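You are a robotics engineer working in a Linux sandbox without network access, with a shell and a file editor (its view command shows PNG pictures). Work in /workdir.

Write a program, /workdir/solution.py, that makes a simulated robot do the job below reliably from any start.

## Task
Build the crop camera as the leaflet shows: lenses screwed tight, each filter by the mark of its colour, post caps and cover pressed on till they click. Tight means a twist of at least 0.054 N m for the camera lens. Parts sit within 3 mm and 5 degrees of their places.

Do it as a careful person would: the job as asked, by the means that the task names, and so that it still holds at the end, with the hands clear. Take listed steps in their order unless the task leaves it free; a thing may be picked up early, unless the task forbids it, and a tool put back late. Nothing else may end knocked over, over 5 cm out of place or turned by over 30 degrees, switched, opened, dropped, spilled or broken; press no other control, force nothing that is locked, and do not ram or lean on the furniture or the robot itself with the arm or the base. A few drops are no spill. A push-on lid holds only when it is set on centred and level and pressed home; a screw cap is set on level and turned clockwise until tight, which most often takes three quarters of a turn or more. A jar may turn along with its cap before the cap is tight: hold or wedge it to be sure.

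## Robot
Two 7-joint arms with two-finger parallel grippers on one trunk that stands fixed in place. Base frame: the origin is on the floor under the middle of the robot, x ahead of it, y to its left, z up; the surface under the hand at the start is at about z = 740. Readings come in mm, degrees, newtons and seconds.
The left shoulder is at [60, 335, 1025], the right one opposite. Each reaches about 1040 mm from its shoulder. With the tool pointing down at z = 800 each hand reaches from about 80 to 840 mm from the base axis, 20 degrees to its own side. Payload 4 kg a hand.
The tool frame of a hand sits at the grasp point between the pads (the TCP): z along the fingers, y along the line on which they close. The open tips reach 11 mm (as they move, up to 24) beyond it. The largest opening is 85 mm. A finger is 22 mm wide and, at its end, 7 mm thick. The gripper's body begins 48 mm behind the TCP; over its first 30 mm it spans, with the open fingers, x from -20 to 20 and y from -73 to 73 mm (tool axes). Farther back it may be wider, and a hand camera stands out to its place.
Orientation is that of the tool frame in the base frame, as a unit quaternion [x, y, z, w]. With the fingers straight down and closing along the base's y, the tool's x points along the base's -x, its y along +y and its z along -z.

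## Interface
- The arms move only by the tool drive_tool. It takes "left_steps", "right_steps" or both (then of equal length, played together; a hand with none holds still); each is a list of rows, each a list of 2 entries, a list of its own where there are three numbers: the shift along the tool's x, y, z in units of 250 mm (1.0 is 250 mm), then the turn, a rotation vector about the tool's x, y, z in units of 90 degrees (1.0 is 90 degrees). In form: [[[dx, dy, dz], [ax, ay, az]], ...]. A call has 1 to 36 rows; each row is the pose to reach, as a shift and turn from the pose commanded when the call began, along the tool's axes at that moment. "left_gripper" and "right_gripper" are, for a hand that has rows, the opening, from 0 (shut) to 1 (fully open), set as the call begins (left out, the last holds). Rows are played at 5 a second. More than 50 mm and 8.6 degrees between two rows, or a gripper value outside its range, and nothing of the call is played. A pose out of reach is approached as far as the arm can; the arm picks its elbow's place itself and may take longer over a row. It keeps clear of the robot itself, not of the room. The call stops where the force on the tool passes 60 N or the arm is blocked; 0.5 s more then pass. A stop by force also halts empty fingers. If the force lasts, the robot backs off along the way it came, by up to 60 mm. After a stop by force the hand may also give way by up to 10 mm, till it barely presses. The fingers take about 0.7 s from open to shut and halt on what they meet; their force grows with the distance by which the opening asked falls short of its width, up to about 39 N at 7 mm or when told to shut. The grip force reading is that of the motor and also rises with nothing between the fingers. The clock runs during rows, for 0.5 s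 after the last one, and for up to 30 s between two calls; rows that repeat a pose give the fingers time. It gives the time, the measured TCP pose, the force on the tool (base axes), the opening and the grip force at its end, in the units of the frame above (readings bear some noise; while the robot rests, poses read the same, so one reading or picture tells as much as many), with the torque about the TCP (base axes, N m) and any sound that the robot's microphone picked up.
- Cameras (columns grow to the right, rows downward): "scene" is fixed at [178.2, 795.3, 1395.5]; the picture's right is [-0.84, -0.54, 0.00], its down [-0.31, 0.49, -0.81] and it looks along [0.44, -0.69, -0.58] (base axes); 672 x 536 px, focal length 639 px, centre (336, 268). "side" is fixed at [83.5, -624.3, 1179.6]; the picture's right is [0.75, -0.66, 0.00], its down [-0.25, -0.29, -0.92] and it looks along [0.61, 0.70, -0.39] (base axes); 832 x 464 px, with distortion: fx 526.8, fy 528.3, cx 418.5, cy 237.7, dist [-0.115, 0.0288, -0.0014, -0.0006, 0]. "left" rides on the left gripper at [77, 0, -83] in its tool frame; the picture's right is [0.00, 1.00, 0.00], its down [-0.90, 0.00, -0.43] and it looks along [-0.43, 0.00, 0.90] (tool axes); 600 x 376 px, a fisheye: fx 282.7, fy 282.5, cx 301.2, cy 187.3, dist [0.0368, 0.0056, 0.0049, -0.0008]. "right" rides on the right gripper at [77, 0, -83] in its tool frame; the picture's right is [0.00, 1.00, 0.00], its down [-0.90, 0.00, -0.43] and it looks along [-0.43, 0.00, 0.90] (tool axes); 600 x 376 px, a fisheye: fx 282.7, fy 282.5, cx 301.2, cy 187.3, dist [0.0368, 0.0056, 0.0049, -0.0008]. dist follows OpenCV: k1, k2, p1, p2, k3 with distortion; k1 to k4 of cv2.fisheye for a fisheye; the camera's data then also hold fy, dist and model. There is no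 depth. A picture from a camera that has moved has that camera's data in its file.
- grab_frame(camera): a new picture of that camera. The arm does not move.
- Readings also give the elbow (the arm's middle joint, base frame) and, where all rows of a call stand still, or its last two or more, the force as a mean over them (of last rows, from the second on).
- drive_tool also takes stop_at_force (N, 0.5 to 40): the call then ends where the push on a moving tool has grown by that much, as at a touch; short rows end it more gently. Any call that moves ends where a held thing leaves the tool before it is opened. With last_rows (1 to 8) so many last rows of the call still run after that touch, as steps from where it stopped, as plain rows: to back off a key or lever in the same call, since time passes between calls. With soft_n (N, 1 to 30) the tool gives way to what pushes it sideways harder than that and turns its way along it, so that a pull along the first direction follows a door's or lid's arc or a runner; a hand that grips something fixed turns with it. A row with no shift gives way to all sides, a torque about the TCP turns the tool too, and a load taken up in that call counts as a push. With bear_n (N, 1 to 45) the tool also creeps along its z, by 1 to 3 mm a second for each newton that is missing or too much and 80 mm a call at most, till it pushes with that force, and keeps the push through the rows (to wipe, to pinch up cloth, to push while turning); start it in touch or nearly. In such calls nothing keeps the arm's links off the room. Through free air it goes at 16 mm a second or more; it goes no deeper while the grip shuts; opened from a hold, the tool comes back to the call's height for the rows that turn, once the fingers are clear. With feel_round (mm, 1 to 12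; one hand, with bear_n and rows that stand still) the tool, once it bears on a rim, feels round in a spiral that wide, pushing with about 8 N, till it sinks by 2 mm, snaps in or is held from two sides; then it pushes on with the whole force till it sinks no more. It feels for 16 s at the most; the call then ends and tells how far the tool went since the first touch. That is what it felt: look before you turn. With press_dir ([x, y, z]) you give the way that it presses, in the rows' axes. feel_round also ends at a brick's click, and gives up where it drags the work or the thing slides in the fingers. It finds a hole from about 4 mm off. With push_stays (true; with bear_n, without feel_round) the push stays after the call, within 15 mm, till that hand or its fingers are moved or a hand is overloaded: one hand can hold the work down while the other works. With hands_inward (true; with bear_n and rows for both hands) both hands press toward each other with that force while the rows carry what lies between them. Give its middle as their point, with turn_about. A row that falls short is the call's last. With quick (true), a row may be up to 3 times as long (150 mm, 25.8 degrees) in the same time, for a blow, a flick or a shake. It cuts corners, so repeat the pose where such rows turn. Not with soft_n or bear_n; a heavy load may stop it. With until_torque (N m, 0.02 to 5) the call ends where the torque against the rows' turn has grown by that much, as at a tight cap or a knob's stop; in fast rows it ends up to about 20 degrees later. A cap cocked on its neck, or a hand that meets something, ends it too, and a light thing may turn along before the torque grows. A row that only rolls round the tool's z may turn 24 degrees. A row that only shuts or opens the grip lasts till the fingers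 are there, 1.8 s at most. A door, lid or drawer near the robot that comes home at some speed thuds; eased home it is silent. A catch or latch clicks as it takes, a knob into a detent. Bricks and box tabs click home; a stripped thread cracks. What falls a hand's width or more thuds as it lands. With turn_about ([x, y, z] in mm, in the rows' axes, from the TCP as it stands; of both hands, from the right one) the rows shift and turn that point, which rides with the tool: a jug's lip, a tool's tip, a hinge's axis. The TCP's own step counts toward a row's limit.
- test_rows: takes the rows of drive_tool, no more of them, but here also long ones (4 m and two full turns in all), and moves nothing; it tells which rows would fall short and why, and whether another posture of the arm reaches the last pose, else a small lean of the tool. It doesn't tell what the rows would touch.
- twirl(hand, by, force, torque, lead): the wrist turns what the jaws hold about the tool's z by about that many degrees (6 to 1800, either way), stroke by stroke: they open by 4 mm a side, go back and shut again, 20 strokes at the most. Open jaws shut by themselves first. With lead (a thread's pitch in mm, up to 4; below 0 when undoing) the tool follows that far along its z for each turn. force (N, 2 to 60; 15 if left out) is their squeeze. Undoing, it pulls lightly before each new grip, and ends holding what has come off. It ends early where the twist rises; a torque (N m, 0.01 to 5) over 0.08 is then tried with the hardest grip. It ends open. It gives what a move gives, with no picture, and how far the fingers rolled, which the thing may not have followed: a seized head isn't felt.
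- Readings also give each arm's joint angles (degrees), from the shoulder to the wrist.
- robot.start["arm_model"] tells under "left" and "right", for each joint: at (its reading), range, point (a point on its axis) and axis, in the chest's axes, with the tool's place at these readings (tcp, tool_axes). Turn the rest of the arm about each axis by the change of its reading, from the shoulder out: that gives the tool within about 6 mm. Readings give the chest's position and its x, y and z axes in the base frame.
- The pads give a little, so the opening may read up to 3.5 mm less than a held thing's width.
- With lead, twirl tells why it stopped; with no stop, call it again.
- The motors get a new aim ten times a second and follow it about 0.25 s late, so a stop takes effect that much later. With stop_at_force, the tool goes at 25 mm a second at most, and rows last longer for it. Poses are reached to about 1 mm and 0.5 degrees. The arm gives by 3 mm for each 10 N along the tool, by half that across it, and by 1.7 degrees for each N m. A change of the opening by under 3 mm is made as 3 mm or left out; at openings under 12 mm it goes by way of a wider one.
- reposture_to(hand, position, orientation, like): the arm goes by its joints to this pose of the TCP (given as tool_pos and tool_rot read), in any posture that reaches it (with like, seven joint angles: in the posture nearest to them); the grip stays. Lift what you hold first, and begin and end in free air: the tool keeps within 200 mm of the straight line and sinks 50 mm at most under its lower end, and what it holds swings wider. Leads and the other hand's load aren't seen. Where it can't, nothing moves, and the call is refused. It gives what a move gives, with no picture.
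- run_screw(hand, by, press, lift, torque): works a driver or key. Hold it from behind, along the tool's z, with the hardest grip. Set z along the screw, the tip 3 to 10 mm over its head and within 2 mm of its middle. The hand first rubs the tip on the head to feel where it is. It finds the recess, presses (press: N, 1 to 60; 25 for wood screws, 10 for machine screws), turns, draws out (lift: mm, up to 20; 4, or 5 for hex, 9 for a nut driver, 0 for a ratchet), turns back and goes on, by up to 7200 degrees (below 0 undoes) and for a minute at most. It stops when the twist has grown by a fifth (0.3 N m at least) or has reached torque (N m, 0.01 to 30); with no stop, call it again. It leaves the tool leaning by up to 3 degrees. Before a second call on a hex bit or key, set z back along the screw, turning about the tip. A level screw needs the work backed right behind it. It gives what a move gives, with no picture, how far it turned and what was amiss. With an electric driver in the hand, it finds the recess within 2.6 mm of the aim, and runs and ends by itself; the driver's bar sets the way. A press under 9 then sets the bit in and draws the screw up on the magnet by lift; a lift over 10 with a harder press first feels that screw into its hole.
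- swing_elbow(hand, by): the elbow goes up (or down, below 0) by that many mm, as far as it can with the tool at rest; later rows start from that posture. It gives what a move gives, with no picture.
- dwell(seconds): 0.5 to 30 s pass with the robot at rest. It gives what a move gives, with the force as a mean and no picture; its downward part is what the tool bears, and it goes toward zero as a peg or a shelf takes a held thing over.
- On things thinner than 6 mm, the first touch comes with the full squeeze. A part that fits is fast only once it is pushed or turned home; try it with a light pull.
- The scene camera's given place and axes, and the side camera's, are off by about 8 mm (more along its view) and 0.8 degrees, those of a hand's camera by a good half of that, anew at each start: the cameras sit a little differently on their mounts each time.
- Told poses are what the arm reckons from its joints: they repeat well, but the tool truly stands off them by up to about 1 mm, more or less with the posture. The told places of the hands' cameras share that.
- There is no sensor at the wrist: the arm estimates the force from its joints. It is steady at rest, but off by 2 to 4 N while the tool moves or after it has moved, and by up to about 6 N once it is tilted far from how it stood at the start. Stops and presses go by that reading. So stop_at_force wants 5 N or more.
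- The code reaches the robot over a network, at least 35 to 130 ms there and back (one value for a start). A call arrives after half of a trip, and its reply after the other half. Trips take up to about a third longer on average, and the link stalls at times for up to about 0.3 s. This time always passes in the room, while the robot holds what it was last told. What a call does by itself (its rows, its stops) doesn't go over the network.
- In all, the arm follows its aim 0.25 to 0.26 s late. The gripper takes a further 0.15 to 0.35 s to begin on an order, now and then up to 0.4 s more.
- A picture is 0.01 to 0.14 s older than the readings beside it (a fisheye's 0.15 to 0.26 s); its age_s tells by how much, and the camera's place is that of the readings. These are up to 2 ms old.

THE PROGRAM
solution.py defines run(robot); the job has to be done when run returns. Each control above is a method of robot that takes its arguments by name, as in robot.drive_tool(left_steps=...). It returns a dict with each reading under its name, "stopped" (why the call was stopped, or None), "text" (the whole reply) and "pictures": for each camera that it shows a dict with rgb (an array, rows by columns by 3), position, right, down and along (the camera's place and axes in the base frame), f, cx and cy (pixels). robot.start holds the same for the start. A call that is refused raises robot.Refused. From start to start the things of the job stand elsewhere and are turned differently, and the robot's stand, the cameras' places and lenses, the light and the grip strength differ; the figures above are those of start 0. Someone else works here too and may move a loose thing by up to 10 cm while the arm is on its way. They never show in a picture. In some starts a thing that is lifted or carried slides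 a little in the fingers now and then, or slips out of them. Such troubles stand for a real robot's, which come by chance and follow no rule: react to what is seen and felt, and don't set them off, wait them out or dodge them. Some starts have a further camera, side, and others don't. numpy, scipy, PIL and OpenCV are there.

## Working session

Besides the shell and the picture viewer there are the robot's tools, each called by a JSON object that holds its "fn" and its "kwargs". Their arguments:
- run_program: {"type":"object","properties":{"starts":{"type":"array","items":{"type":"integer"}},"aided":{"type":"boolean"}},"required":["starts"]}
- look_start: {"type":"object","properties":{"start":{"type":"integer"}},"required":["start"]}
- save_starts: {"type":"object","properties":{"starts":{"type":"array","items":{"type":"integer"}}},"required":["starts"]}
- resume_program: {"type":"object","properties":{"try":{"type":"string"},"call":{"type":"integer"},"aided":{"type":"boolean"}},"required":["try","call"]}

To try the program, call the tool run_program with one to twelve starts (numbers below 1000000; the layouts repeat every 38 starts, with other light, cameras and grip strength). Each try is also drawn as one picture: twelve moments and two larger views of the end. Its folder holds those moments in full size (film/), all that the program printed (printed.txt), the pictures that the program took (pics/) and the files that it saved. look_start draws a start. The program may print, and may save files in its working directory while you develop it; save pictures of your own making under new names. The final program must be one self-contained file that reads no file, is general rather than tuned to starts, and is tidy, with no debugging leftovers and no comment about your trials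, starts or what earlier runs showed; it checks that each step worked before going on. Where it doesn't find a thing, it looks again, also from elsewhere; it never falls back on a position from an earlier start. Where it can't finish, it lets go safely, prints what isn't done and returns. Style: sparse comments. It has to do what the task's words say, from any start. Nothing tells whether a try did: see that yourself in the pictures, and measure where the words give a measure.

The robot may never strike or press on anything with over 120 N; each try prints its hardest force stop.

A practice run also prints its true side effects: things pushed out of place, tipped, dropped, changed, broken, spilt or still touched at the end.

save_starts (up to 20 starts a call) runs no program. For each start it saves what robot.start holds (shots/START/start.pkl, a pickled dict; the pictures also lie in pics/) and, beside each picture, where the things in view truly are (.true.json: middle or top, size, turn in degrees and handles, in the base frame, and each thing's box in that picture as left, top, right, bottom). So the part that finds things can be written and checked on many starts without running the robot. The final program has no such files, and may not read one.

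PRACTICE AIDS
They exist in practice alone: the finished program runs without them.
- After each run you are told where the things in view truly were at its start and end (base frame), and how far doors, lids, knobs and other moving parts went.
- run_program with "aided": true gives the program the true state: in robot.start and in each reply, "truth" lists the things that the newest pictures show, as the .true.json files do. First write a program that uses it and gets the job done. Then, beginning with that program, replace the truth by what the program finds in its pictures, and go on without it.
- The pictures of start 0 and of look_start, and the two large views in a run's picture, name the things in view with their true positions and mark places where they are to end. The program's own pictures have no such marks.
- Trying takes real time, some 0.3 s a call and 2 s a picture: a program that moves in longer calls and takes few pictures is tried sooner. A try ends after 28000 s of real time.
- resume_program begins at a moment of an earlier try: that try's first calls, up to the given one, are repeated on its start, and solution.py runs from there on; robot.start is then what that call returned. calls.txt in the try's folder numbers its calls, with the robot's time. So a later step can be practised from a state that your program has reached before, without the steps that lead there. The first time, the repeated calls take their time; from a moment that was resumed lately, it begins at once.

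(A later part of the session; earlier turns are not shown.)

```bash
cd /workdir && ls -la src tools runs | head -100 && wc -l src/*.py && cat src/a_geom.py
```

```text
runs:
total 108
drwxr-xr-x 27 agent agent 4096 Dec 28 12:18 .
drwxr-xr-x 10 agent agent 4096 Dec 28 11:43 ..
drwxr-xr-x  4 agent agent 4096 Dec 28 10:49 003_start0
drwxr-xr-x  4 agent agent 4096 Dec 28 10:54 004_start0
drwxr-xr-x  4 agent agent 4096 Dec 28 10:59 005_start0
drwxr-xr-x  4 agent agent 4096 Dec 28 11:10 006_start0
drwxr-xr-x  4 agent agent 4096 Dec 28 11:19 007_start0
drwxr-xr-x  4 agent agent 4096 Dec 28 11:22 008_start0
drwxr-xr-x  4 agent agent 4096 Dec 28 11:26 009_start0
drwxr-xr-x  4 agent agent 4096 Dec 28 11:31 010_start0
drwxr-xr-x  4 agent agent 4096 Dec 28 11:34 011_start0
drwxr-xr-x  4 agent agent 4096 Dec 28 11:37 012_start0
drwxr-xr-x  4 agent agent 4096 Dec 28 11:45 013_start38
drwxr-xr-x  4 agent agent 4096 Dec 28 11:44 013_start39
drwxr-xr-x  4 agent agent 4096 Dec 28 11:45 013_start40
drwxr-xr-x  4 agent agent 4096 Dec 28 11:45 013_start41
drwxr-xr-x  4 agent agent 4096 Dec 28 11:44 013_start42
drwxr-xr-x  4 agent agent 4096 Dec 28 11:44 013_start43
drwxr-xr-x  4 agent agent 4096 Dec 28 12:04 014_start0
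drwxr-xr-x  4 agent agent 4096 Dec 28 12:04 014_start4
drwxr-xr-x  4 agent agent 4096 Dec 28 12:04 014_start6
drwxr-xr-x  4 agent agent 4096 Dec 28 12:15 015_start0
drwxr-xr-x  4 agent agent 4096 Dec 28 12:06 015_start4
drwxr-xr-x  4 agent agent 4096 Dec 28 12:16 015_start6
drwxr-xr-x  4 agent agent 4096 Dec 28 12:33 016_start0
drwxr-xr-x  4 agent agent 4096 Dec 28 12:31 016_start4
drwxr-xr-x  4 agent agent 4096 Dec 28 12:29 016_start6

src:
total 100
drwxr-xr-x  2 agent agent  4096 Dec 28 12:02 .
drwxr-xr-x 10 agent agent  4096 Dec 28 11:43 ..
-rw-r--r--  1 agent agent 11184 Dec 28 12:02 a_geom.py
-rw-r--r--  1 agent agent  9020 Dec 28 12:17 b_vision.py
-rw-r--r--  1 agent agent 12616 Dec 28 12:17 c_find.py
-rw-r--r--  1 agent agent 11883 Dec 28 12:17 d_arm.py
-rw-r--r--  1 agent agent  8474 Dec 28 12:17 e_plan.py
-rw-r--r--  1 agent agent 19950 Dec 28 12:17 f_job.py
-rw-r--r--  1 agent agent  4538 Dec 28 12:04 z_dev.py

tools:
total 104
drwxr-xr-x  2 agent agent 4096 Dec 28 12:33 .
drwxr-xr-x 10 agent agent 4096 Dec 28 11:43 ..
-rw-r--r--  1 agent agent  364 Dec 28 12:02 build.py
-rw-r--r--  1 agent agent  861 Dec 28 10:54 c1.py
-rw-r--r--  1 agent agent  445 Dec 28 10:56 c2.py
-rw-r--r--  1 agent agent 1259 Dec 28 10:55 c3.py
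-rw-r--r--  1 agent agent 1424 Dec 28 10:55 c4.py
-rw-r--r--  1 agent agent 1247 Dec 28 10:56 c5.py
-rw-r--r--  1 agent agent 1465 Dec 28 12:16 dr.py
-rw-r--r--  1 agent agent 1959 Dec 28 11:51 dv.py
-rw-r--r--  1 agent agent  371 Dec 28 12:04 ed.py
-rw-r--r--  1 agent agent 1166 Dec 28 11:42 g1.py
-rw-r--r--  1 agent agent  693 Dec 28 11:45 g2.py
-rw-r--r--  1 agent agent 2674 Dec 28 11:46 g3.py
-rw-r--r--  1 agent agent 1036 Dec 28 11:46 g4.py
-rw-r--r--  1 agent agent  830 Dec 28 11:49 g5.py
-rwxr-xr-x  1 agent agent  343 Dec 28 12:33 lg.sh
-rw-r--r--  1 agent agent 1028 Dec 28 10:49 mont.py
-rw-r--r--  1 agent agent  459 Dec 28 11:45 sh.py
-rw-r--r--  1 agent agent  359 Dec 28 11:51 t1.py
-rw-r--r--  1 agent agent 1809 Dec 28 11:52 t2.py
-rw-r--r--  1 agent agent  670 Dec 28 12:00 t3.py
-rw-r--r--  1 agent agent 1181 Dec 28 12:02 t4.py
-rw-r--r--  1 agent agent  648 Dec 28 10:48 truths.py
-rw-r--r--  1 agent agent 5550 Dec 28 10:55 vis.py
  279 src/a_geom.py
  172 src/b_vision.py
  236 src/c_find.py
  233 src/d_arm.py
  160 src/e_plan.py
  431 src/f_job.py
  109 src/z_dev.py
 1620 total
"""Builds the crop camera: board, lens mount, post caps, lenses, filters, cover.

Lengths are in mm and angles in degrees; a pose is a 4 x 4 matrix in the base frame.
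"""
from collections import namedtuple
from functools import lru_cache
from itertools import permutations, product

import cv2
import numpy as np
from scipy.optimize import least_squares
from scipy.spatial.transform import Rotation

TABLE = 740.0
X, Y, Z = np.eye(3)


class Trouble(Exception):
    """A step did not work out."""


# ---------------------------------------------------------------- poses

def shift(*offset):
    pose = np.eye(4)
    pose[:3, 3] = np.hstack(offset)
    return pose


def turn(vector):
    pose = np.eye(4)
    pose[:3, :3] = cv2.Rodrigues(np.radians(np.asarray(vector, float)))[0]
    return pose


def turn_of(pose):
    return Rotation.from_matrix(pose[:3, :3]).as_rotvec(degrees=True)


def spot(pose):
    return pose[..., :3, 3]


def at(position, pose):
    pose = pose.copy()
    pose[..., :3, 3] = position
    return pose


def inverse(pose):
    return np.linalg.inv(pose)


def apply(pose, points):
    return points @ np.swapaxes(pose[..., :3, :3], -1, -2) + (
        spot(pose) if pose.ndim == 2 else spot(pose)[:, None])


def norm(vectors):
    return np.linalg.norm(vectors, axis=-1)


def unit(vectors):
    return vectors / (norm(vectors)[..., None] + 1e-12)


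def heading(vectors):
    return np.degrees(np.arctan2(vectors[..., 1], vectors[..., 0]))


def angle(a, b):
    return np.degrees(np.arccos(np.clip((unit(a) * unit(b)).sum(-1), -1, 1)))


def wrap(degrees):
    return (degrees + 180) % 360 - 180


def swing(a, b):
    """The shortest turn that takes direction a to direction b."""
    return turn(unit(np.cross(a, b)) * angle(a, b))


def down(yaw, pitch=0.0, roll=0.0):
    """Tool pointing down; a positive pitch raises the side of the camera."""
    return turn(Z * yaw) @ turn(X * roll) @ turn(Y * (pitch + 180))


# ---------------------------------------------------------------- shapes

BLUE, DARK, GREY, WHITE, WOOD, GREEN, RED, PURPLE, YELLOW, ORANGE, OTHER = (1 << i for i in range(11))
ANY = (1 << 11) - 1
UNSEEN = 0

Prism = namedtuple("Prism", "x y half_x half_y bottom top corner tint")


def box(length, width, bottom, top, tint, x=0.0, y=0.0, corner=1.0):
    return Prism(x, y, length / 2, width / 2, bottom, top, corner, tint)


def rod(diameter, bottom, top, tint, x=0.0, y=0.0):
    return box(diameter, diameter, bottom, top, tint, x, y, diameter / 2)


def support(prism, normals):
    core = np.array([prism.half_x, prism.half_y]) - prism.corner
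    return np.array(prism[:2]) + np.sign(normals) * core + normals * prism.corner


@lru_cache(None)
def rim(prism, step):
    """Points round a prism and their outward normals."""
    if prism.corner == prism.half_x:
        count = 4 * max(3, round(prism.corner * 3 / step))
        angles = (np.arange(count) + 0.5) * 2 * np.pi / count
        normals = np.c_[np.cos(angles), np.sin(angles)]
        return support(prism, normals), normals
    half = np.array([prism.half_x, prism.half_y])
    points, normals = [], []
    for normal in np.array([[1.0, 0], [0, 1], [-1, 0], [0, -1]]):
        along = np.abs(normal[::-1]) * (half - prism.corner - step / 8)
        count = max(3, round(2 * norm(along) / step))
        points.append(prism[:2] + normal * half + np.linspace(-1, 1, count)[:, None] * along)
        normals.append(np.tile(normal, (count, 1)))
    return np.vstack(points), np.vstack(normals)


def lifted(points, height):
    return np.c_[points, np.broadcast_to(height, len(points))]


class Shape:
    """Upright prisms in a part's own frame. Marks are flat patches on its top faces."""

    def __init__(self, name, solids, marks=(), step=5.0, creases=False):
        self.name, self.solids, self.marks = name, solids, marks
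        self.step, self.creases = step, creases
        self.table = np.array(solids, float)
        self.tint = solids[0].tint
        self.length, self.width = 2 * solids[0].half_x, 2 * solids[0].half_y
        self.round = solids[0].corner == solids[0].half_x
        self.bottom, self.top = self.table[:, 4].min(), self.table[:, 5].max()
        self.hull = np.vstack([lifted(rim(s, 6.0)[0], z) for s in solids for z in (s.bottom, s.top)])
        self.radius = norm(self.hull).max()
        self.cloud = np.vstack([self.surface(s) for s in solids])

    @staticmethod
    def surface(prism, step=1.5):
        span = lambda a, b: np.linspace(a, b, int((b - a) / step) + 2)
        grid = np.dstack(np.meshgrid(span(-prism.half_x, prism.half_x), span(-prism.half_y, prism.half_y)))
        beyond = np.abs(grid) - [prism.half_x, prism.half_y] + prism.corner
        face = grid[norm(np.maximum(beyond, 0)) <= prism.corner] + prism[:2]
        wall = [lifted(rim(prism, step)[0], z) for z in span(prism.bottom, prism.top)]
        return np.vstack([lifted(face, prism.bottom), lifted(face, prism.top)] + wall)

    def edges(self, eye):
        """Outline as seen from eye, as rows of point, tangent, outward direction and tint."""
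        rows = [np.zeros((0, 10))]

        def add(points, height, normals, rise, tint):
            tangents = lifted(normals[:, ::-1] * [-1, 1], 0)
            rows.append(np.c_[lifted(points, height), tangents, lifted(normals, rise), np.full(len(points), tint)])

        for solid in (s for s in self.solids if s.tint):
            points, normals = rim(solid, self.step)
            facing = ((eye[:2] - points) * normals).sum(1) > 0
            for height, rise in ((solid.top, 1), (solid.bottom, -1)):
                seen = (eye[2] - height) * rise > 0
                outline = facing != seen
                add(points[outline], height, normals[outline], rise, solid.tint)
                if seen and self.creases:
                    add(points[facing], height, normals[facing], 0, ANY)
            heights = np.arange(solid.bottom + 1.5, solid.top - 1, self.step * 0.6)
            for side in (1, -1) if facing.any() else ():
                point = np.array(solid[:2])
                for _ in range(3):
                    normal = unit(point - eye[:2])[::-1] * [-side, side]
                    point = support(solid, normal)
                rows.append(np.array([[*point, z, *Z, *normal, 0, solid.tint] for z in heights]).reshape(-1, 10))
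        for mark in (m for m in self.marks if eye[2] > m.top):
            add(rim(mark, self.step)[0], mark.top, rim(mark, self.step)[1], 0, mark.tint)
        return np.vstack(rows)

    def entries(self, eye, points):
        """How far beyond each point its line of sight enters each solid (inf: it misses)."""
        x, y, half_x, half_y, bottom, top, corner, _ = self.table.T
        rays = unit(points - eye)[:, None] + 1e-9
        ends = (np.array([[x - half_x, y - half_y, bottom], [x + half_x, y + half_y, top]]).transpose(0, 2, 1)
                - eye)[:, None] / rays
        near, far = ends.min(0).max(2), ends.max(0).min(2)
        offset, flat = eye[:2] - np.c_[x, y], rays[..., :2]
        a, b = (flat ** 2).sum(2), (flat * offset).sum(2)
        root = np.sqrt(np.maximum(b * b - a * ((offset ** 2).sum(1) - corner ** 2), 0))
        near = np.where(corner == half_x, np.maximum(near, (-b - root) / a), near)
        far = np.where(corner == half_x, np.minimum(far, (-b + root) / a), far)
        return np.where((near < far) & (far > 0), near - norm(points - eye)[:, None], np.inf)


PORTS = (-57, -19, 19, 57)
POSTS = (-86, 86)
BANDS = {"green": GREEN, "red": RED, "purple": PURPLE, "yellow": YELLOW}
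BRASS = WOOD | YELLOW | ORANGE
BLACK = DARK | GREY
PALE = WHITE | GREY

JIG = Shape(
    "jig",
    [box(269.3, 109.4, -9, 0, WOOD)]
    + [box(38, 11, 0, 6, UNSEEN, x, y) for x in (-68, 68) for y in (-33, 33)]
    + [box(11, 48, 0, 6, UNSEEN, x) for x in (-109.5, 109.5)],
    [rod(5.7, 0, 1.5, PALE | BLUE | DARK, x, y) for x in (-124, 124) for y in (-44, 44)], 7.0)
BACK = Shape(
    "camera back",
    [box(206, 54, 0, 8, PALE | BLUE | DARK, corner=2), box(200, 48, 8, 11, UNSEEN)]
    + [rod(10, 11, 16, BRASS, x) for x in POSTS] + [rod(5, 16, 37, UNSEEN, x) for x in POSTS]
    + [rod(8, 11, 16, BRASS, x, y) for x in (-38, 38) for y in (-18, 18)] + [rod(3, 16, 20, UNSEEN, 38, -18)],
    step=6.0)
BOARD = Shape(
    "board",
    [box(188, 44, -0.8, 0.8, GREEN)] + [box(18, 7, 0.8, 10.2, PALE, 0, y, 0.2) for y in (-18.5, 18.5)]
    + [box(14, 6, 0.8, 2.5, UNSEEN, x, 18) for x in PORTS],
    [rod(6, 0, 0.8, ANY, x) for x in POSTS] + [box(8, 8, 0, 1.6, PALE, x, corner=0.2) for x in PORTS])
MOUNT = Shape(
    "lens mount", [box(188, 26, -5, 5, BLACK, corner=2)],
    [rod(12.5, 0, 5, ANY, x) for x in PORTS] + [rod(6, 0, 5, ANY, x) for x in POSTS], creases=True)
COVER = Shape(
    "cover", [box(206, 54, -21.5, 21.5, PALE)], [rod(20, 0, 21.5, ANY, x) for x in PORTS], 6.0, True)
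CAP = Shape("post cap", [rod(15, -7, 7, ORANGE)], step=3.0, creases=True)
LENS = Shape("lens", [rod(18, -4.5, 11.5, BLACK), rod(12, -11.5, -4.5, BLACK | WHITE)], [rod(13, 0, 11.2, ANY)], 3.0)
FILTERS = {tint: Shape(name + " filter", [rod(25, -6, 6, tint)], [rod(14, 0, 6, ANY)], 4.0, True)
           for name, tint in BANDS.items()}
RACK_HOLES = (-67.5, -22.5, 22.5, 67.5)
RACK = Shape("rack", [box(190, 36, -10, 0, PALE, corner=3)], [rod(12.5, 0, 0, ANY, x) for x in RACK_HOLES], 7.0)
TRAY = Shape("tray", [box(155, 146, -4, 0, WOOD)] + [box(10, 146, 0, 8, WOOD, x) for x in (-72.5, 72.5)], (), 8.0, True)
LEAFLET = Shape("leaflet", [box(420, 297, -3, 0, PALE, y=148.5)], step=12.0)
LEAN = 61


class Thing:
    def __init__(self, shape, pose, quality=0.0):
        self.shape, self.pose, self.quality = shape, pose, quality

    def moved(self, motion):
        return Thing(self.shape, motion @ self.pose, self.quality)

    @property
    def position(self):
        return spot(self.pose)

    @property
    def hull(self):
        return apply(self.pose, self.shape.hull)

    def near(self, other, gap):
        return norm(self.position - other.position) < self.shape.radius + other.shape.radius + gap


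def resting(shape, xy, attitude, floor=TABLE):
    return Thing(shape, at((*xy, floor - apply(at(0, attitude), shape.hull)[:, 2].min()), attitude))


def fingertip(opening):
    """How far the fingertips reach beyond the TCP."""
    return np.sqrt(57.5 ** 2 - (opening / 2 - 5.5) ** 2) - 33.3


def finger_blocks(opening):
    """Corners of the convex blocks that make up the fingers, in the tool frame."""
    gap, tip = opening / 2, fingertip(opening)
    profiles = (
        (11, ((gap, tip), (gap + 7, tip), (gap + 7, tip - 39), (gap, tip - 39))),
        (8, ((gap + 7, tip - 7), (gap + 12, tip - 8), (gap + 17, tip - 42), (gap + 2, tip - 42))),
        (19.5, ((gap + 1, tip - 47), (gap + 8, tip - 43), (gap + 14, tip - 47), (20, -88), (4, -88))),
        (13.5, ((gap + 5, tip - 43), (gap + 25, tip - 45), (gap + 32, tip - 49),
                (64 + gap * 0.25, -75 - gap * 0.4), (50, -105), (10, -100))),
        (38, ((0, -72), (30, -72), (38, -90), (0, -90))))
    return [np.array([(x, side * y, z) for x in (-half, half) for y, z in profile])
            for half, profile in profiles for side in (-1, 1)]
```

```bash
cd /workdir && cat src/b_vision.py
```

```text
# ---------------------------------------------------------------- pictures

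CAMERA = shift(77, 0, -83) @ turn(Z * 90) @ turn(X * -25.5)


def project(lens, points):
    """Fisheye projection of points given in the camera frame."""
    radius = np.hypot(points[..., 0], points[..., 1]) + 1e-9
    theta = np.minimum(np.arctan2(radius, points[..., 2]), 1.6)
    scale = theta * np.polyval([*lens["dist"][::-1], 1], theta ** 2) / radius
    return points[..., :2] * scale[..., None] * (lens["f"], lens["fy"]) + (lens["cx"], lens["cy"])


def silhouette(lens, points, mask):
    chords = points[:, None] + (np.roll(points, len(points) // 3, 0) - points)[:, None] * [[0], [1 / 3], [2 / 3]]
    outline = cv2.convexHull(np.round(project(lens, chords.reshape(-1, 3)) * 4).astype(np.int32))
    return cv2.fillConvexPoly(mask, outline, 1, shift=2)


def blind_area(lens, opening, offset):
    """The pixels that show the fingers or lie outside the image circle."""
    rows, columns = lens["rgb"].shape[:2]
    mask = cv2.circle(np.ones((rows, columns), np.uint8), (columns // 2, rows // 2), 312, 0, -1)
    for block in finger_blocks(opening):
        silhouette(lens, apply(inverse(CAMERA @ offset), block), mask)
    return mask


def chroma(rgb):
    level = rgb.mean(2)
    a = (rgb[..., 0] - rgb[..., 1]) / (level + 10)
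    b = (rgb[..., 2] - (rgb[..., 0] + rgb[..., 1]) / 2) / (level + 10)
    return level, np.hypot(a, b), np.degrees(np.arctan2(b, a))


def classify(rgb):
    level, strength, hue = chroma(rgb)
    within = lambda low, high, least: ((hue - low) % 360 < high - low) & (strength > least) & (level > 28)
    rules = (
        (within(150, 225, 0.25), GREEN), (within(35, 92, 0.33), PURPLE), (within(-35, 0, 0.4), RED),
        (within(-58, -35, 0.56), ORANGE), (within(-100, -58, 0.56), YELLOW), (within(-100, -30, 0.17), WOOD),
        (level < 48, DARK), (within(92, 150, 0.3) & (level > 58), BLUE), (within(92, 150, 0.2) & (level > 95), BLUE),
        (level > 122, WHITE), (strength < 0.5, GREY))
    return np.select(*zip(*rules), OTHER).astype(np.uint16)


def sample(image, pixels, smooth=False):
    grid = pixels.reshape(len(pixels), -1, 2).astype(np.float32)
    values = cv2.remap(image, grid, None, cv2.INTER_LINEAR if smooth else cv2.INTER_NEAREST)
    return values.reshape(pixels.shape[:-1] + image.shape[2:])


class View:
    """A hand camera's picture, balanced so that the table always has the same colour."""

    def __init__(self, picture, tool, opening, offset):
        self.picture, self.opening = picture, opening
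        axes = Rotation.from_matrix(np.array([picture["right"], picture["down"], picture["along"]]).T)
        self.tool = at(spot(tool), turn(axes.as_rotvec(degrees=True)) @ inverse(CAMERA))
        self.told = self.tool @ CAMERA
        self.pose = self.told @ offset
        blind = cv2.dilate(blind_area(picture, opening, offset), np.ones((3, 3))) > 0
        rgb = cv2.GaussianBlur(picture["rgb"].astype(np.float32), (0, 0), 0.7)
        level, strength, hue = chroma(rgb)
        table = (hue > 100) & (hue < 150) & (strength > 0.15) & (level > 55) & ~blind
        if table.sum() > 2000:
            rgb *= np.float32([90, 120, 150]) / np.median(rgb[table], 0)
        self.rgb = rgb
        self.labels = np.where(blind, UNSEEN, classify(rgb)).astype(np.uint16)

    def pixels(self, points):
        return project(self.picture, apply(inverse(self.pose), points))

    def share_seen(self, thing):
        return (sample(self.labels, self.pixels(thing.hull)) != UNSEEN).mean()

    def labels_without(self, things):
        mask = np.zeros(self.labels.shape, np.uint8)
        for thing in things:
            silhouette(self.picture, apply(inverse(self.pose), thing.hull), mask)
        return np.where(cv2.dilate(mask, np.ones((3, 3))), UNSEEN, self.labels).astype(np.uint16)

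    def outline(self, things, others):
        """The edges of things that should show in this picture."""
        eye, parts = spot(self.pose), []
        for thing in things:
            rows = thing.shape.edges(apply(inverse(thing.pose), eye))
            rows[:, :9] = (rows[:, :9].reshape(-1, 3) @ thing.pose[:3, :3].T).reshape(-1, 9)
            parts.append(rows + np.r_[thing.position, np.zeros(7)])
        rows = np.vstack(parts)
        tints = rows[:, 9].astype(np.uint16)
        probes = rows[:, :3] + 0.3 * rows[:, 6:9]
        keep = sample(self.labels, self.pixels(probes)) != UNSEEN
        for thing in (*things, *others):
            local = inverse(thing.pose)
            depth = thing.shape.entries(apply(local, eye), apply(local, probes))
            keep &= depth.min(1) > -1.2
            if thing in things:
                alike = tints[:, None] == thing.shape.table[:, 7]
                keep &= ~(alike & np.isfinite(depth)).any(1)
        return rows[keep, :3], rows[keep, 3:6], rows[keep, 6:9], tints[keep]

    def find_edges(self, points, tangents, outward, tints, reach):
        """Looks across each expected edge for the real one: normals, offsets (px), found."""
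        pixels = self.pixels(points)
        along = unit(self.pixels(points + 0.1 * tangents) - pixels)
        normals = along[:, ::-1] * [-1, 1]
        normals *= np.sign(((self.pixels(points + 0.1 * outward) - pixels) * normals).sum(1))[:, None]
        steps = np.arange(-round(2 * reach) - 5, round(2 * reach) + 6) / 2
        line = pixels[:, None] + steps[:, None] * normals[:, None]
        profile = sum(sample(self.rgb, line + k * along[:, None], True) for k in (-1, 0, 1)) / 3
        contrast = norm(profile[:, 4:-2] - profile[:, 2:-4])
        labels = sample(self.labels, line)
        member = (labels & tints[:, None]) > 0
        inside, outside = member[:, :-6] | member[:, 1:-5], member[:, 6:] & member[:, 5:-1]
        fitting = inside & (~outside | (tints == ANY)[:, None]) & (labels[:, 6:] != UNSEEN)
        steps = steps[3:-3]
        peak = (contrast >= np.roll(contrast, 1, 1)) & (contrast >= np.roll(contrast, -1, 1))
        merit = contrast * peak * np.where(fitting, 1, 0.25) * (1 - 0.6 * (steps / steps[-1]) ** 2)
        row, best = np.arange(len(points)), merit[:, 1:-1].argmax(1) + 1
        a, b, c = (contrast[row, best + k] for k in (-1, 0, 1))
        offsets = steps[best] + 0.25 * np.clip((a - c) / np.minimum(a - 2 * b + c, -1e-6), -1, 1)
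        trust = np.where(fitting[row, best], 1, 0.3) * peak[row, best] * np.clip((b - 3) / 8, 0, 1)
        return normals, offsets, trust


Fit = namedtuple("Fit", "motion quality count information")


def fit(things, views, slack, others=(), reach=5.0, axes=np.eye(3)):
    """Moves things together onto the edges in the pictures.

    slack is the doubt about their pose: three shifts and three turns along axes.
    A seventh unknown is how far outlines seem to swell in the light at hand.
    """
    others = [other for other in others if other not in things and other.near(things[0], 40)]
    pivot = shift(things[0].position)
    prior = np.diag(1 / np.square([*slack, 0.3]))
    state, motion = np.zeros(7), np.eye(4)
    for span in reach * np.array([1, 0.7, 0.45, 0.25, 0.1, 0.1]):
        moved = [thing.moved(motion) for thing in things]
        rows = [np.zeros((0, 10))]
        for view in views:
            points, tangents, outward, tints = view.outline(moved, others)
            if len(points):
                width = max(1.5, span * view.picture["f"] / np.median(norm(points - spot(view.pose))))
                normals, offsets, trust = view.find_edges(points, tangents, outward, tints, width)
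                slope = np.stack([((view.pixels(points + 0.1 * e) - view.pixels(points - 0.1 * e)) * normals).sum(1)
                                  for e in (X, Y, Z)], 1) / 0.2
                lever = np.radians(np.cross(points - moved[0].position, slope))
                swell = tints != ANY
                rows.append(np.c_[slope @ axes, lever @ axes, swell, offsets - swell * state[6], trust,
                                  np.full(len(points), width)])
        rows = np.vstack(rows)
        jacobian, (offsets, trust, width) = rows[:, :7], rows[:, 7:].T
        step = np.zeros(7)
        for scale in (1, 0.6, 0.4, 0.4):
            weight = 2 * trust / (1 + ((offsets - jacobian @ step) / (scale * width)) ** 2) ** 2
            information = jacobian.T @ (jacobian * weight[:, None])
            step = np.linalg.solve(information + prior, jacobian.T @ (weight * offsets) - prior @ state)
        state += step
        motion = shift(axes @ state[:3]) @ pivot @ turn(axes @ state[3:6]) @ inverse(pivot)
    agreement = trust * np.exp(-0.5 * ((offsets - jacobian @ step + np.clip(
        abs(state[6]) - 0.5, 0, 9) * np.sign(state[6]) * jacobian[:, 6]) / 0.7) ** 2)
    return Fit(motion, agreement.sum() / (len(rows) + 6), len(rows), information)


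def refine(thing, views, slack, others=(), reach=5.0, axes=np.eye(3)):
    result = fit([thing], views, slack, others, reach, axes)
    return Thing(thing.shape, result.motion @ thing.pose, result.quality)
```

```bash
cd /workdir && cat src/c_find.py
```

```text
# ---------------------------------------------------------------- finding things

class Chart:
    """A level grid on which pictures are laid out as seen from above."""

    def __init__(self, low, high, cell):
        self.cell = cell
        self.grid = np.dstack(np.meshgrid(*(np.arange(a, b, cell) for a, b in zip(low, high)), indexing="ij"))

    def layers(self, views, hidden, tint, height):
        """For each view: +1 where it shows the tint, -1 where another, 0 where it cannot tell."""
        points = np.dstack([self.grid, np.full(self.grid.shape[:2], height)])
        for view in views:
            labels = sample(view.labels_without(hidden), view.pixels(points))
            steepness = (view.pose[2, 3] - height) / norm(points - spot(view.pose))
            seen = (labels != UNSEEN) & (steepness > 0.42)
            yield np.float32(np.where(labels & tint, 1, -1) * seen), steepness ** 4 * seen

    def blend(self, views, hidden, tint, height):
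        signs, weights = np.array(list(self.layers(views, hidden, tint, height))).swapaxes(0, 1)
        return np.float32((signs * weights).sum(0) / (weights.sum(0) + 1e-3))

    def stencil(self, patches, yaw):
        """A filter made of rectangles or discs (length, width, offset, weight), each lying on the last."""
        reach = int(max(np.hypot(p[0] / 2, p[1] / 2 + abs(p[2])) for p in patches) / self.cell) + 1
        steps = np.arange(-reach, reach + 1) * self.cell
        u, v = np.moveaxis(np.dstack(np.meshgrid(steps, steps, indexing="ij")) @ turn(Z * yaw)[:2, :2], 2, 0)
        zones = np.zeros(u.shape, int)
        for zone, (length, width, offset, _) in enumerate(patches, 1):
            inside = (abs(u) < length / 2) & (abs(v - offset) < width / 2) if width else np.hypot(u, v) < length / 2
            zones[inside] = zone
        return np.float32(sum(p[3] * (zones == k) / (zones == k).sum() for k, p in enumerate(patches, 1)))

    def peaks(self, layers, patches, yaws, allowed, least, spacing, most):
        """The best matches of a stencil, as place and yaw."""
        best, best_yaw = np.full(self.grid.shape[:2], -9.0), np.zeros(self.grid.shape[:2])
        for layer, yaw in product(layers, yaws):
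            score = cv2.filter2D(layer, -1, self.stencil(patches, yaw), borderType=cv2.BORDER_CONSTANT)
            best_yaw[score > best] = yaw
            best = np.maximum(best, score)
        best[~allowed(self.grid)] = -9
        found = []
        while best.max() > least and len(found) < most:
            cell = np.unravel_index(best.argmax(), best.shape)
            found.append((self.grid[cell], best_yaw[cell]))
            best[norm(self.grid - self.grid[cell]) < spacing] = -9
        return found


BENCH_AREA = ((150, -750), (1120, 750))


def nearest_views(views, thing, count):
    """The views that show a thing most fully and from nearest by."""
    def merit(view):
        return view.share_seen(thing) ** 2 / norm(thing.position - spot(view.pose))
    return [view for view in sorted(views, key=merit, reverse=True)[:count] if merit(view) > 0] or views[:1]


def best_of(guesses, views, slack, others, reach, bias=lambda thing: 0):
    fits = [refine(guess, views, slack, others, reach) for guess in guesses]
    return max(fits, key=lambda thing: thing.quality + bias(thing))


def table_top(views):
    """A test for whether places lie on the table."""
    chart = Chart(*BENCH_AREA, 8)
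    blue = cv2.morphologyEx(np.uint8(chart.blend(views, (), BLUE, TABLE) > 0.5), cv2.MORPH_OPEN, np.ones((5, 5)))
    corners = cv2.convexHull(np.float32(chart.grid[blue > 0]))[:, 0]
    inward = unit(np.roll(corners, -1, 0) - corners)[:, ::-1] * [-1, 1]
    return lambda places: (places @ inward.T - (corners * inward).sum(1)).min(-1) > 25


def find_leaflet(views):
    chart = Chart(*BENCH_AREA, 6)
    patches = ((480, 150, 35, -0.6), (420, 110, 55, 1))
    ahead = lambda places: (places[..., 0] > 450) & (places[..., 0] < 980) & (abs(places[..., 1]) < 550)
    peaks = chart.peaks([chart.blend(views, (), ANY & ~BLUE & ~WOOD, TABLE + 3)], patches, range(-135, -44, 3),
                        ahead, 1.0, 60, 1)
    for place, yaw in peaks:
        guess = Thing(LEAFLET, shift(place, TABLE + 2) @ turn(Z * yaw) @ turn(X * LEAN))
        return refine(guess, views, (12, 12, 0.5, 1, 1, 3), reach=10)


def find_long(shape, views, others, allowed, area=BENCH_AREA):
    """The best match for one of the big things, or None."""
    chart = Chart(*area, 3)
    hidden = [t for t in others if t.shape not in (JIG, TRAY) and (t.shape.tint & shape.tint or t.shape is LEAFLET)]
    patches = [(shape.length + 24, shape.width + 24, 0, -0.5), (shape.length, shape.width, 0, 1)]
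    if shape is JIG:
        patches.append((196, 50, 0, -0.3))
    if shape is TRAY:
        hidden += [t for t in others if t.shape in (JIG, BOARD, MOUNT)]
    layer = chart.blend(views, hidden, shape.tint, TABLE + (40 if shape is COVER else 7))
    found = []
    for place, yaw in chart.peaks([layer], patches, range(0, 180, 5), allowed, 0.55, 70, 3):
        guess = resting(shape, place, turn(Z * yaw))
        chosen = nearest_views(views, guess, 3)
        if shape in (BOARD, MOUNT):
            found.append(settle_long(guess.moved(shift(Z * 5)), chosen, others))
        else:
            guesses = [guess] + [Thing(shape, guess.pose @ turn(Z * 90))] * (shape is TRAY)
            found.append(best_of(guesses, chosen, (8, 8, 0.3, 0.1, 0.1, 4), others, 9))
    return max((t for t in found if t.quality > 0.3), key=lambda t: t.quality, default=None)


def settle_long(guess, views, others):
    """Fits a board or mount that may lie propped on something, and finds the board's marked side."""
    level = at(guess.position, turn(Z * heading(guess.pose[:, 0])))
    guesses = [guess.pose] + [level @ turn(X * roll) for roll in (-28, 0, 28)]
    fits = [refine(Thing(guess.shape, pose), views, (8, 8, 6, 15, 5, 4), others, 8, level[:3, :3]) for pose in guesses]
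    best = max(fits, key=lambda thing: thing.quality)
    if best.shape is BOARD:
        turned = Thing(BOARD, best.pose @ turn(Z * 180), best.quality)
        best = max(best, turned, key=lambda board: read_marks(board, views)[1:].sum())
    return best


def read_marks(board, views):
    """How much of each band colour (rows) shows at each of the board's marks (columns)."""
    patch = np.array([[(port + x, y, 1) for x in range(-6, 7, 2) for y in (-19, -18, -17)] for port in PORTS])
    labels = np.hstack([sample(view.labels, view.pixels(apply(board.pose, patch))) for view in views])
    tints = [tint | WOOD * (tint == YELLOW) for tint in BANDS.values()]
    return np.array([((labels & tint) > 0).mean(1) for tint in tints])


def floor_under(place, things):
    top = TABLE
    for thing in things:
        local = inverse(thing.pose)
        eye, point = apply(local, np.array([[*place, 2000], [*place, TABLE]]))
        top = max(top, TABLE - thing.shape.entries(eye, point[None]).min())
    return top


def settle_small(shape, place, views, others):
    """Fits a small round part that may stand, lie, or lean on something."""
    floor = floor_under(place, [t for t in others if t.shape in (JIG, TRAY, RACK, BOARD, BACK, MOUNT)])
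    attitudes = [turn(Z * yaw) @ turn(Y * 90) for yaw in range(0, 360 if shape is LENS else 180, 30)]
    guesses = [resting(shape, place, attitude, floor) for attitude in attitudes + [np.eye(4)]]
    usual = lambda thing: 0.06 * ((thing.pose[2, 2] > 0.7) != (shape is LENS))
    best = max((refine_small(guess, views, others, 4) for guess in guesses), key=lambda t: t.quality + usual(t))
    if best.quality > 0.7 or best.pose[2, 2] > 0.7:
        return best
    yaws = heading(best.pose[:, 2]) + np.array([0, 180])
    leaning = [resting(shape, best.position[:2], turn(Z * yaw) @ turn(Y * tilt)) for yaw in yaws for tilt in (72, 105)]
    other = best_of(leaning, views, (4, 4, 0.7, 4, 4, 15), others, 4)
    return other if other.quality > best.quality + 0.06 else best


def refine_small(thing, views, others, reach):
    lying = abs(thing.pose[2, 2]) < 0.7
    return refine(thing, views, (5, 5, 0.3, 0.3, 0.3, 20 if lying else 0.3), others, reach)


def find_small(shape, views, others, allowed, count, area=BENCH_AREA):
    """Up to count parts of one of the small kinds, the surest first."""
    found = []
    for rack in (t for t in others if t.shape is RACK and shape is LENS):
        for hole in RACK_HOLES:
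            guess = Thing(LENS, rack.pose @ shift(hole, 0, 4.5))
            chosen = nearest_views(views, guess, 2)
            barrel = apply(guess.pose, lifted(rim(rod(16, 0, 0, ANY), 3.0)[0], 9))
            labels = np.hstack([sample(view.labels, view.pixels(barrel)) for view in chosen])
            known = any(t.shape is LENS and norm(t.position - guess.position) < 12 for t in others)
            if ((labels & BLACK) > 0).sum() > 0.75 * max((labels != UNSEEN).sum(), 10) and not known:
                found.append(refine(guess, chosen, (1.5, 1.5, 0.5, 1, 1, 1), others, 2))
    chart = Chart(*area, 2)
    hidden = [t for t in others + found if t.shape not in (JIG, TRAY) and (t.shape is not RACK or shape is LENS)]
    layers = [np.maximum(layer, 0) for layer, _ in chart.layers(views, hidden, shape.tint, TABLE + 9)]
    patches = ((shape.width + 22, 0, 0, -0.6), (shape.width + 12, 0, 0, 0), (shape.width, 0, 0, 1))
    for place, _ in chart.peaks(layers, patches, [0], allowed, 0.3, 22, count + 2):
        thing = settle_small(shape, place, nearest_views(views, resting(shape, place, np.eye(4)), 1), others)
        if thing.quality > 0.3 and all(norm(thing.position - other.position) > 13 for other in found):
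            found.append(thing)
    return sorted(found, key=lambda thing: -thing.quality)[:count]


def remeasure(thing, views, others):
    """A thing's pose from new pictures, starting from where it was."""
    shape = thing.shape
    if shape.round:
        kept = refine_small(thing, views, others, 4)
        if kept.quality > 0.55 and kept.pose[2, 2] > 0.7:
            return kept
        fresh = settle_small(shape, kept.position[:2], views, others)
        return fresh if fresh.quality > kept.quality - 0.03 * (kept.pose[2, 2] < 0.7) else kept
    slack = (4, 4, 3, 6, 2, 2) if shape in (BOARD, MOUNT) else (4, 4, 0.5, 0.2, 0.2, 2)
    return refine(thing, views, slack, others, 5, thing.pose[:3, :3])


def find_load(guess, view, others):
    """Where a held part is; it may have slid or swung between the pads."""
    axes, pads = view.tool[:3, :3], view.tool @ shift(Z * 18)
    slack = (0.8, 0.3, 0.8, 0.5, 0.7, 0.5) if guess.shape.round else (2, 0.3, 1, 2, 4, 1)
    best = refine(guess, [view], slack, others, 4, axes)
    if best.quality < 0.4:
        slides = [shift(x, 0, z) @ turn(Y * pitch) for x, z, pitch in
                  ((0, 0, 0), (6, 0, 0), (-6, 0, 0), (0, 6, 0), (0, 0, 12), (0, 0, -12), (0, 0, 28), (0, 0, -28))]
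        for slide in slides:
            other = refine(guess.moved(pads @ slide @ inverse(pads)), [view], (3, 0.3, 2, 3, 8, 2), others, 5, axes)
            best = other if other.quality > max(best.quality + 0.12, 0.4) else best
    return best


def on_jig(pose):
    """The pose, made level and brought to the height of the jig's plate."""
    return shift(spot(pose)[:2], TABLE - JIG.bottom) @ turn(Z * heading(pose[:, 0]))


def camera_offset(views, jig):
    """How a camera really sits on its mount, and where the jig is, from several views of the jig."""
    sightings = []
    for view in views:
        group = [jig, Thing(BACK, jig.pose)]
        result = fit(group, [view], (6, 6, 6, 0.5, 0.5, 1), reach=8)
        spread = np.linalg.inv(result.information + np.diag([1e-3] * 6 + [10]))[:6, :6] + np.diag([0.5] * 3 + [0.01] * 3)
        if result.quality > 0.35 and result.count > 40:
            sightings.append((view.told, inverse(view.pose) @ result.motion @ jig.pose,
                              np.linalg.inv(np.linalg.cholesky(spread))))
    if len(sightings) < 2:
        raise Trouble("the jig is not seen well enough")

    def unpack(x):
        return shift(x[:3]) @ turn(x[3:6]), on_jig(at(jig.position + (*x[6:8], 0), turn(Z * x[8]) @ jig.pose))

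    def misfit(x):
        offset, pose = unpack(x)
        seen = [(told @ offset @ sighting, scale) for told, sighting, scale in sightings]
        errors = [scale @ np.r_[spot(one) - spot(pose), turn_of(one @ inverse(pose))] for one, scale in seen]
        return np.r_[np.ravel(errors), x[:3] / 5, x[3:6] / 0.5]

    offset, pose = unpack(least_squares(misfit, np.zeros(9), loss="soft_l1").x)
    return offset, Thing(JIG, pose)
```

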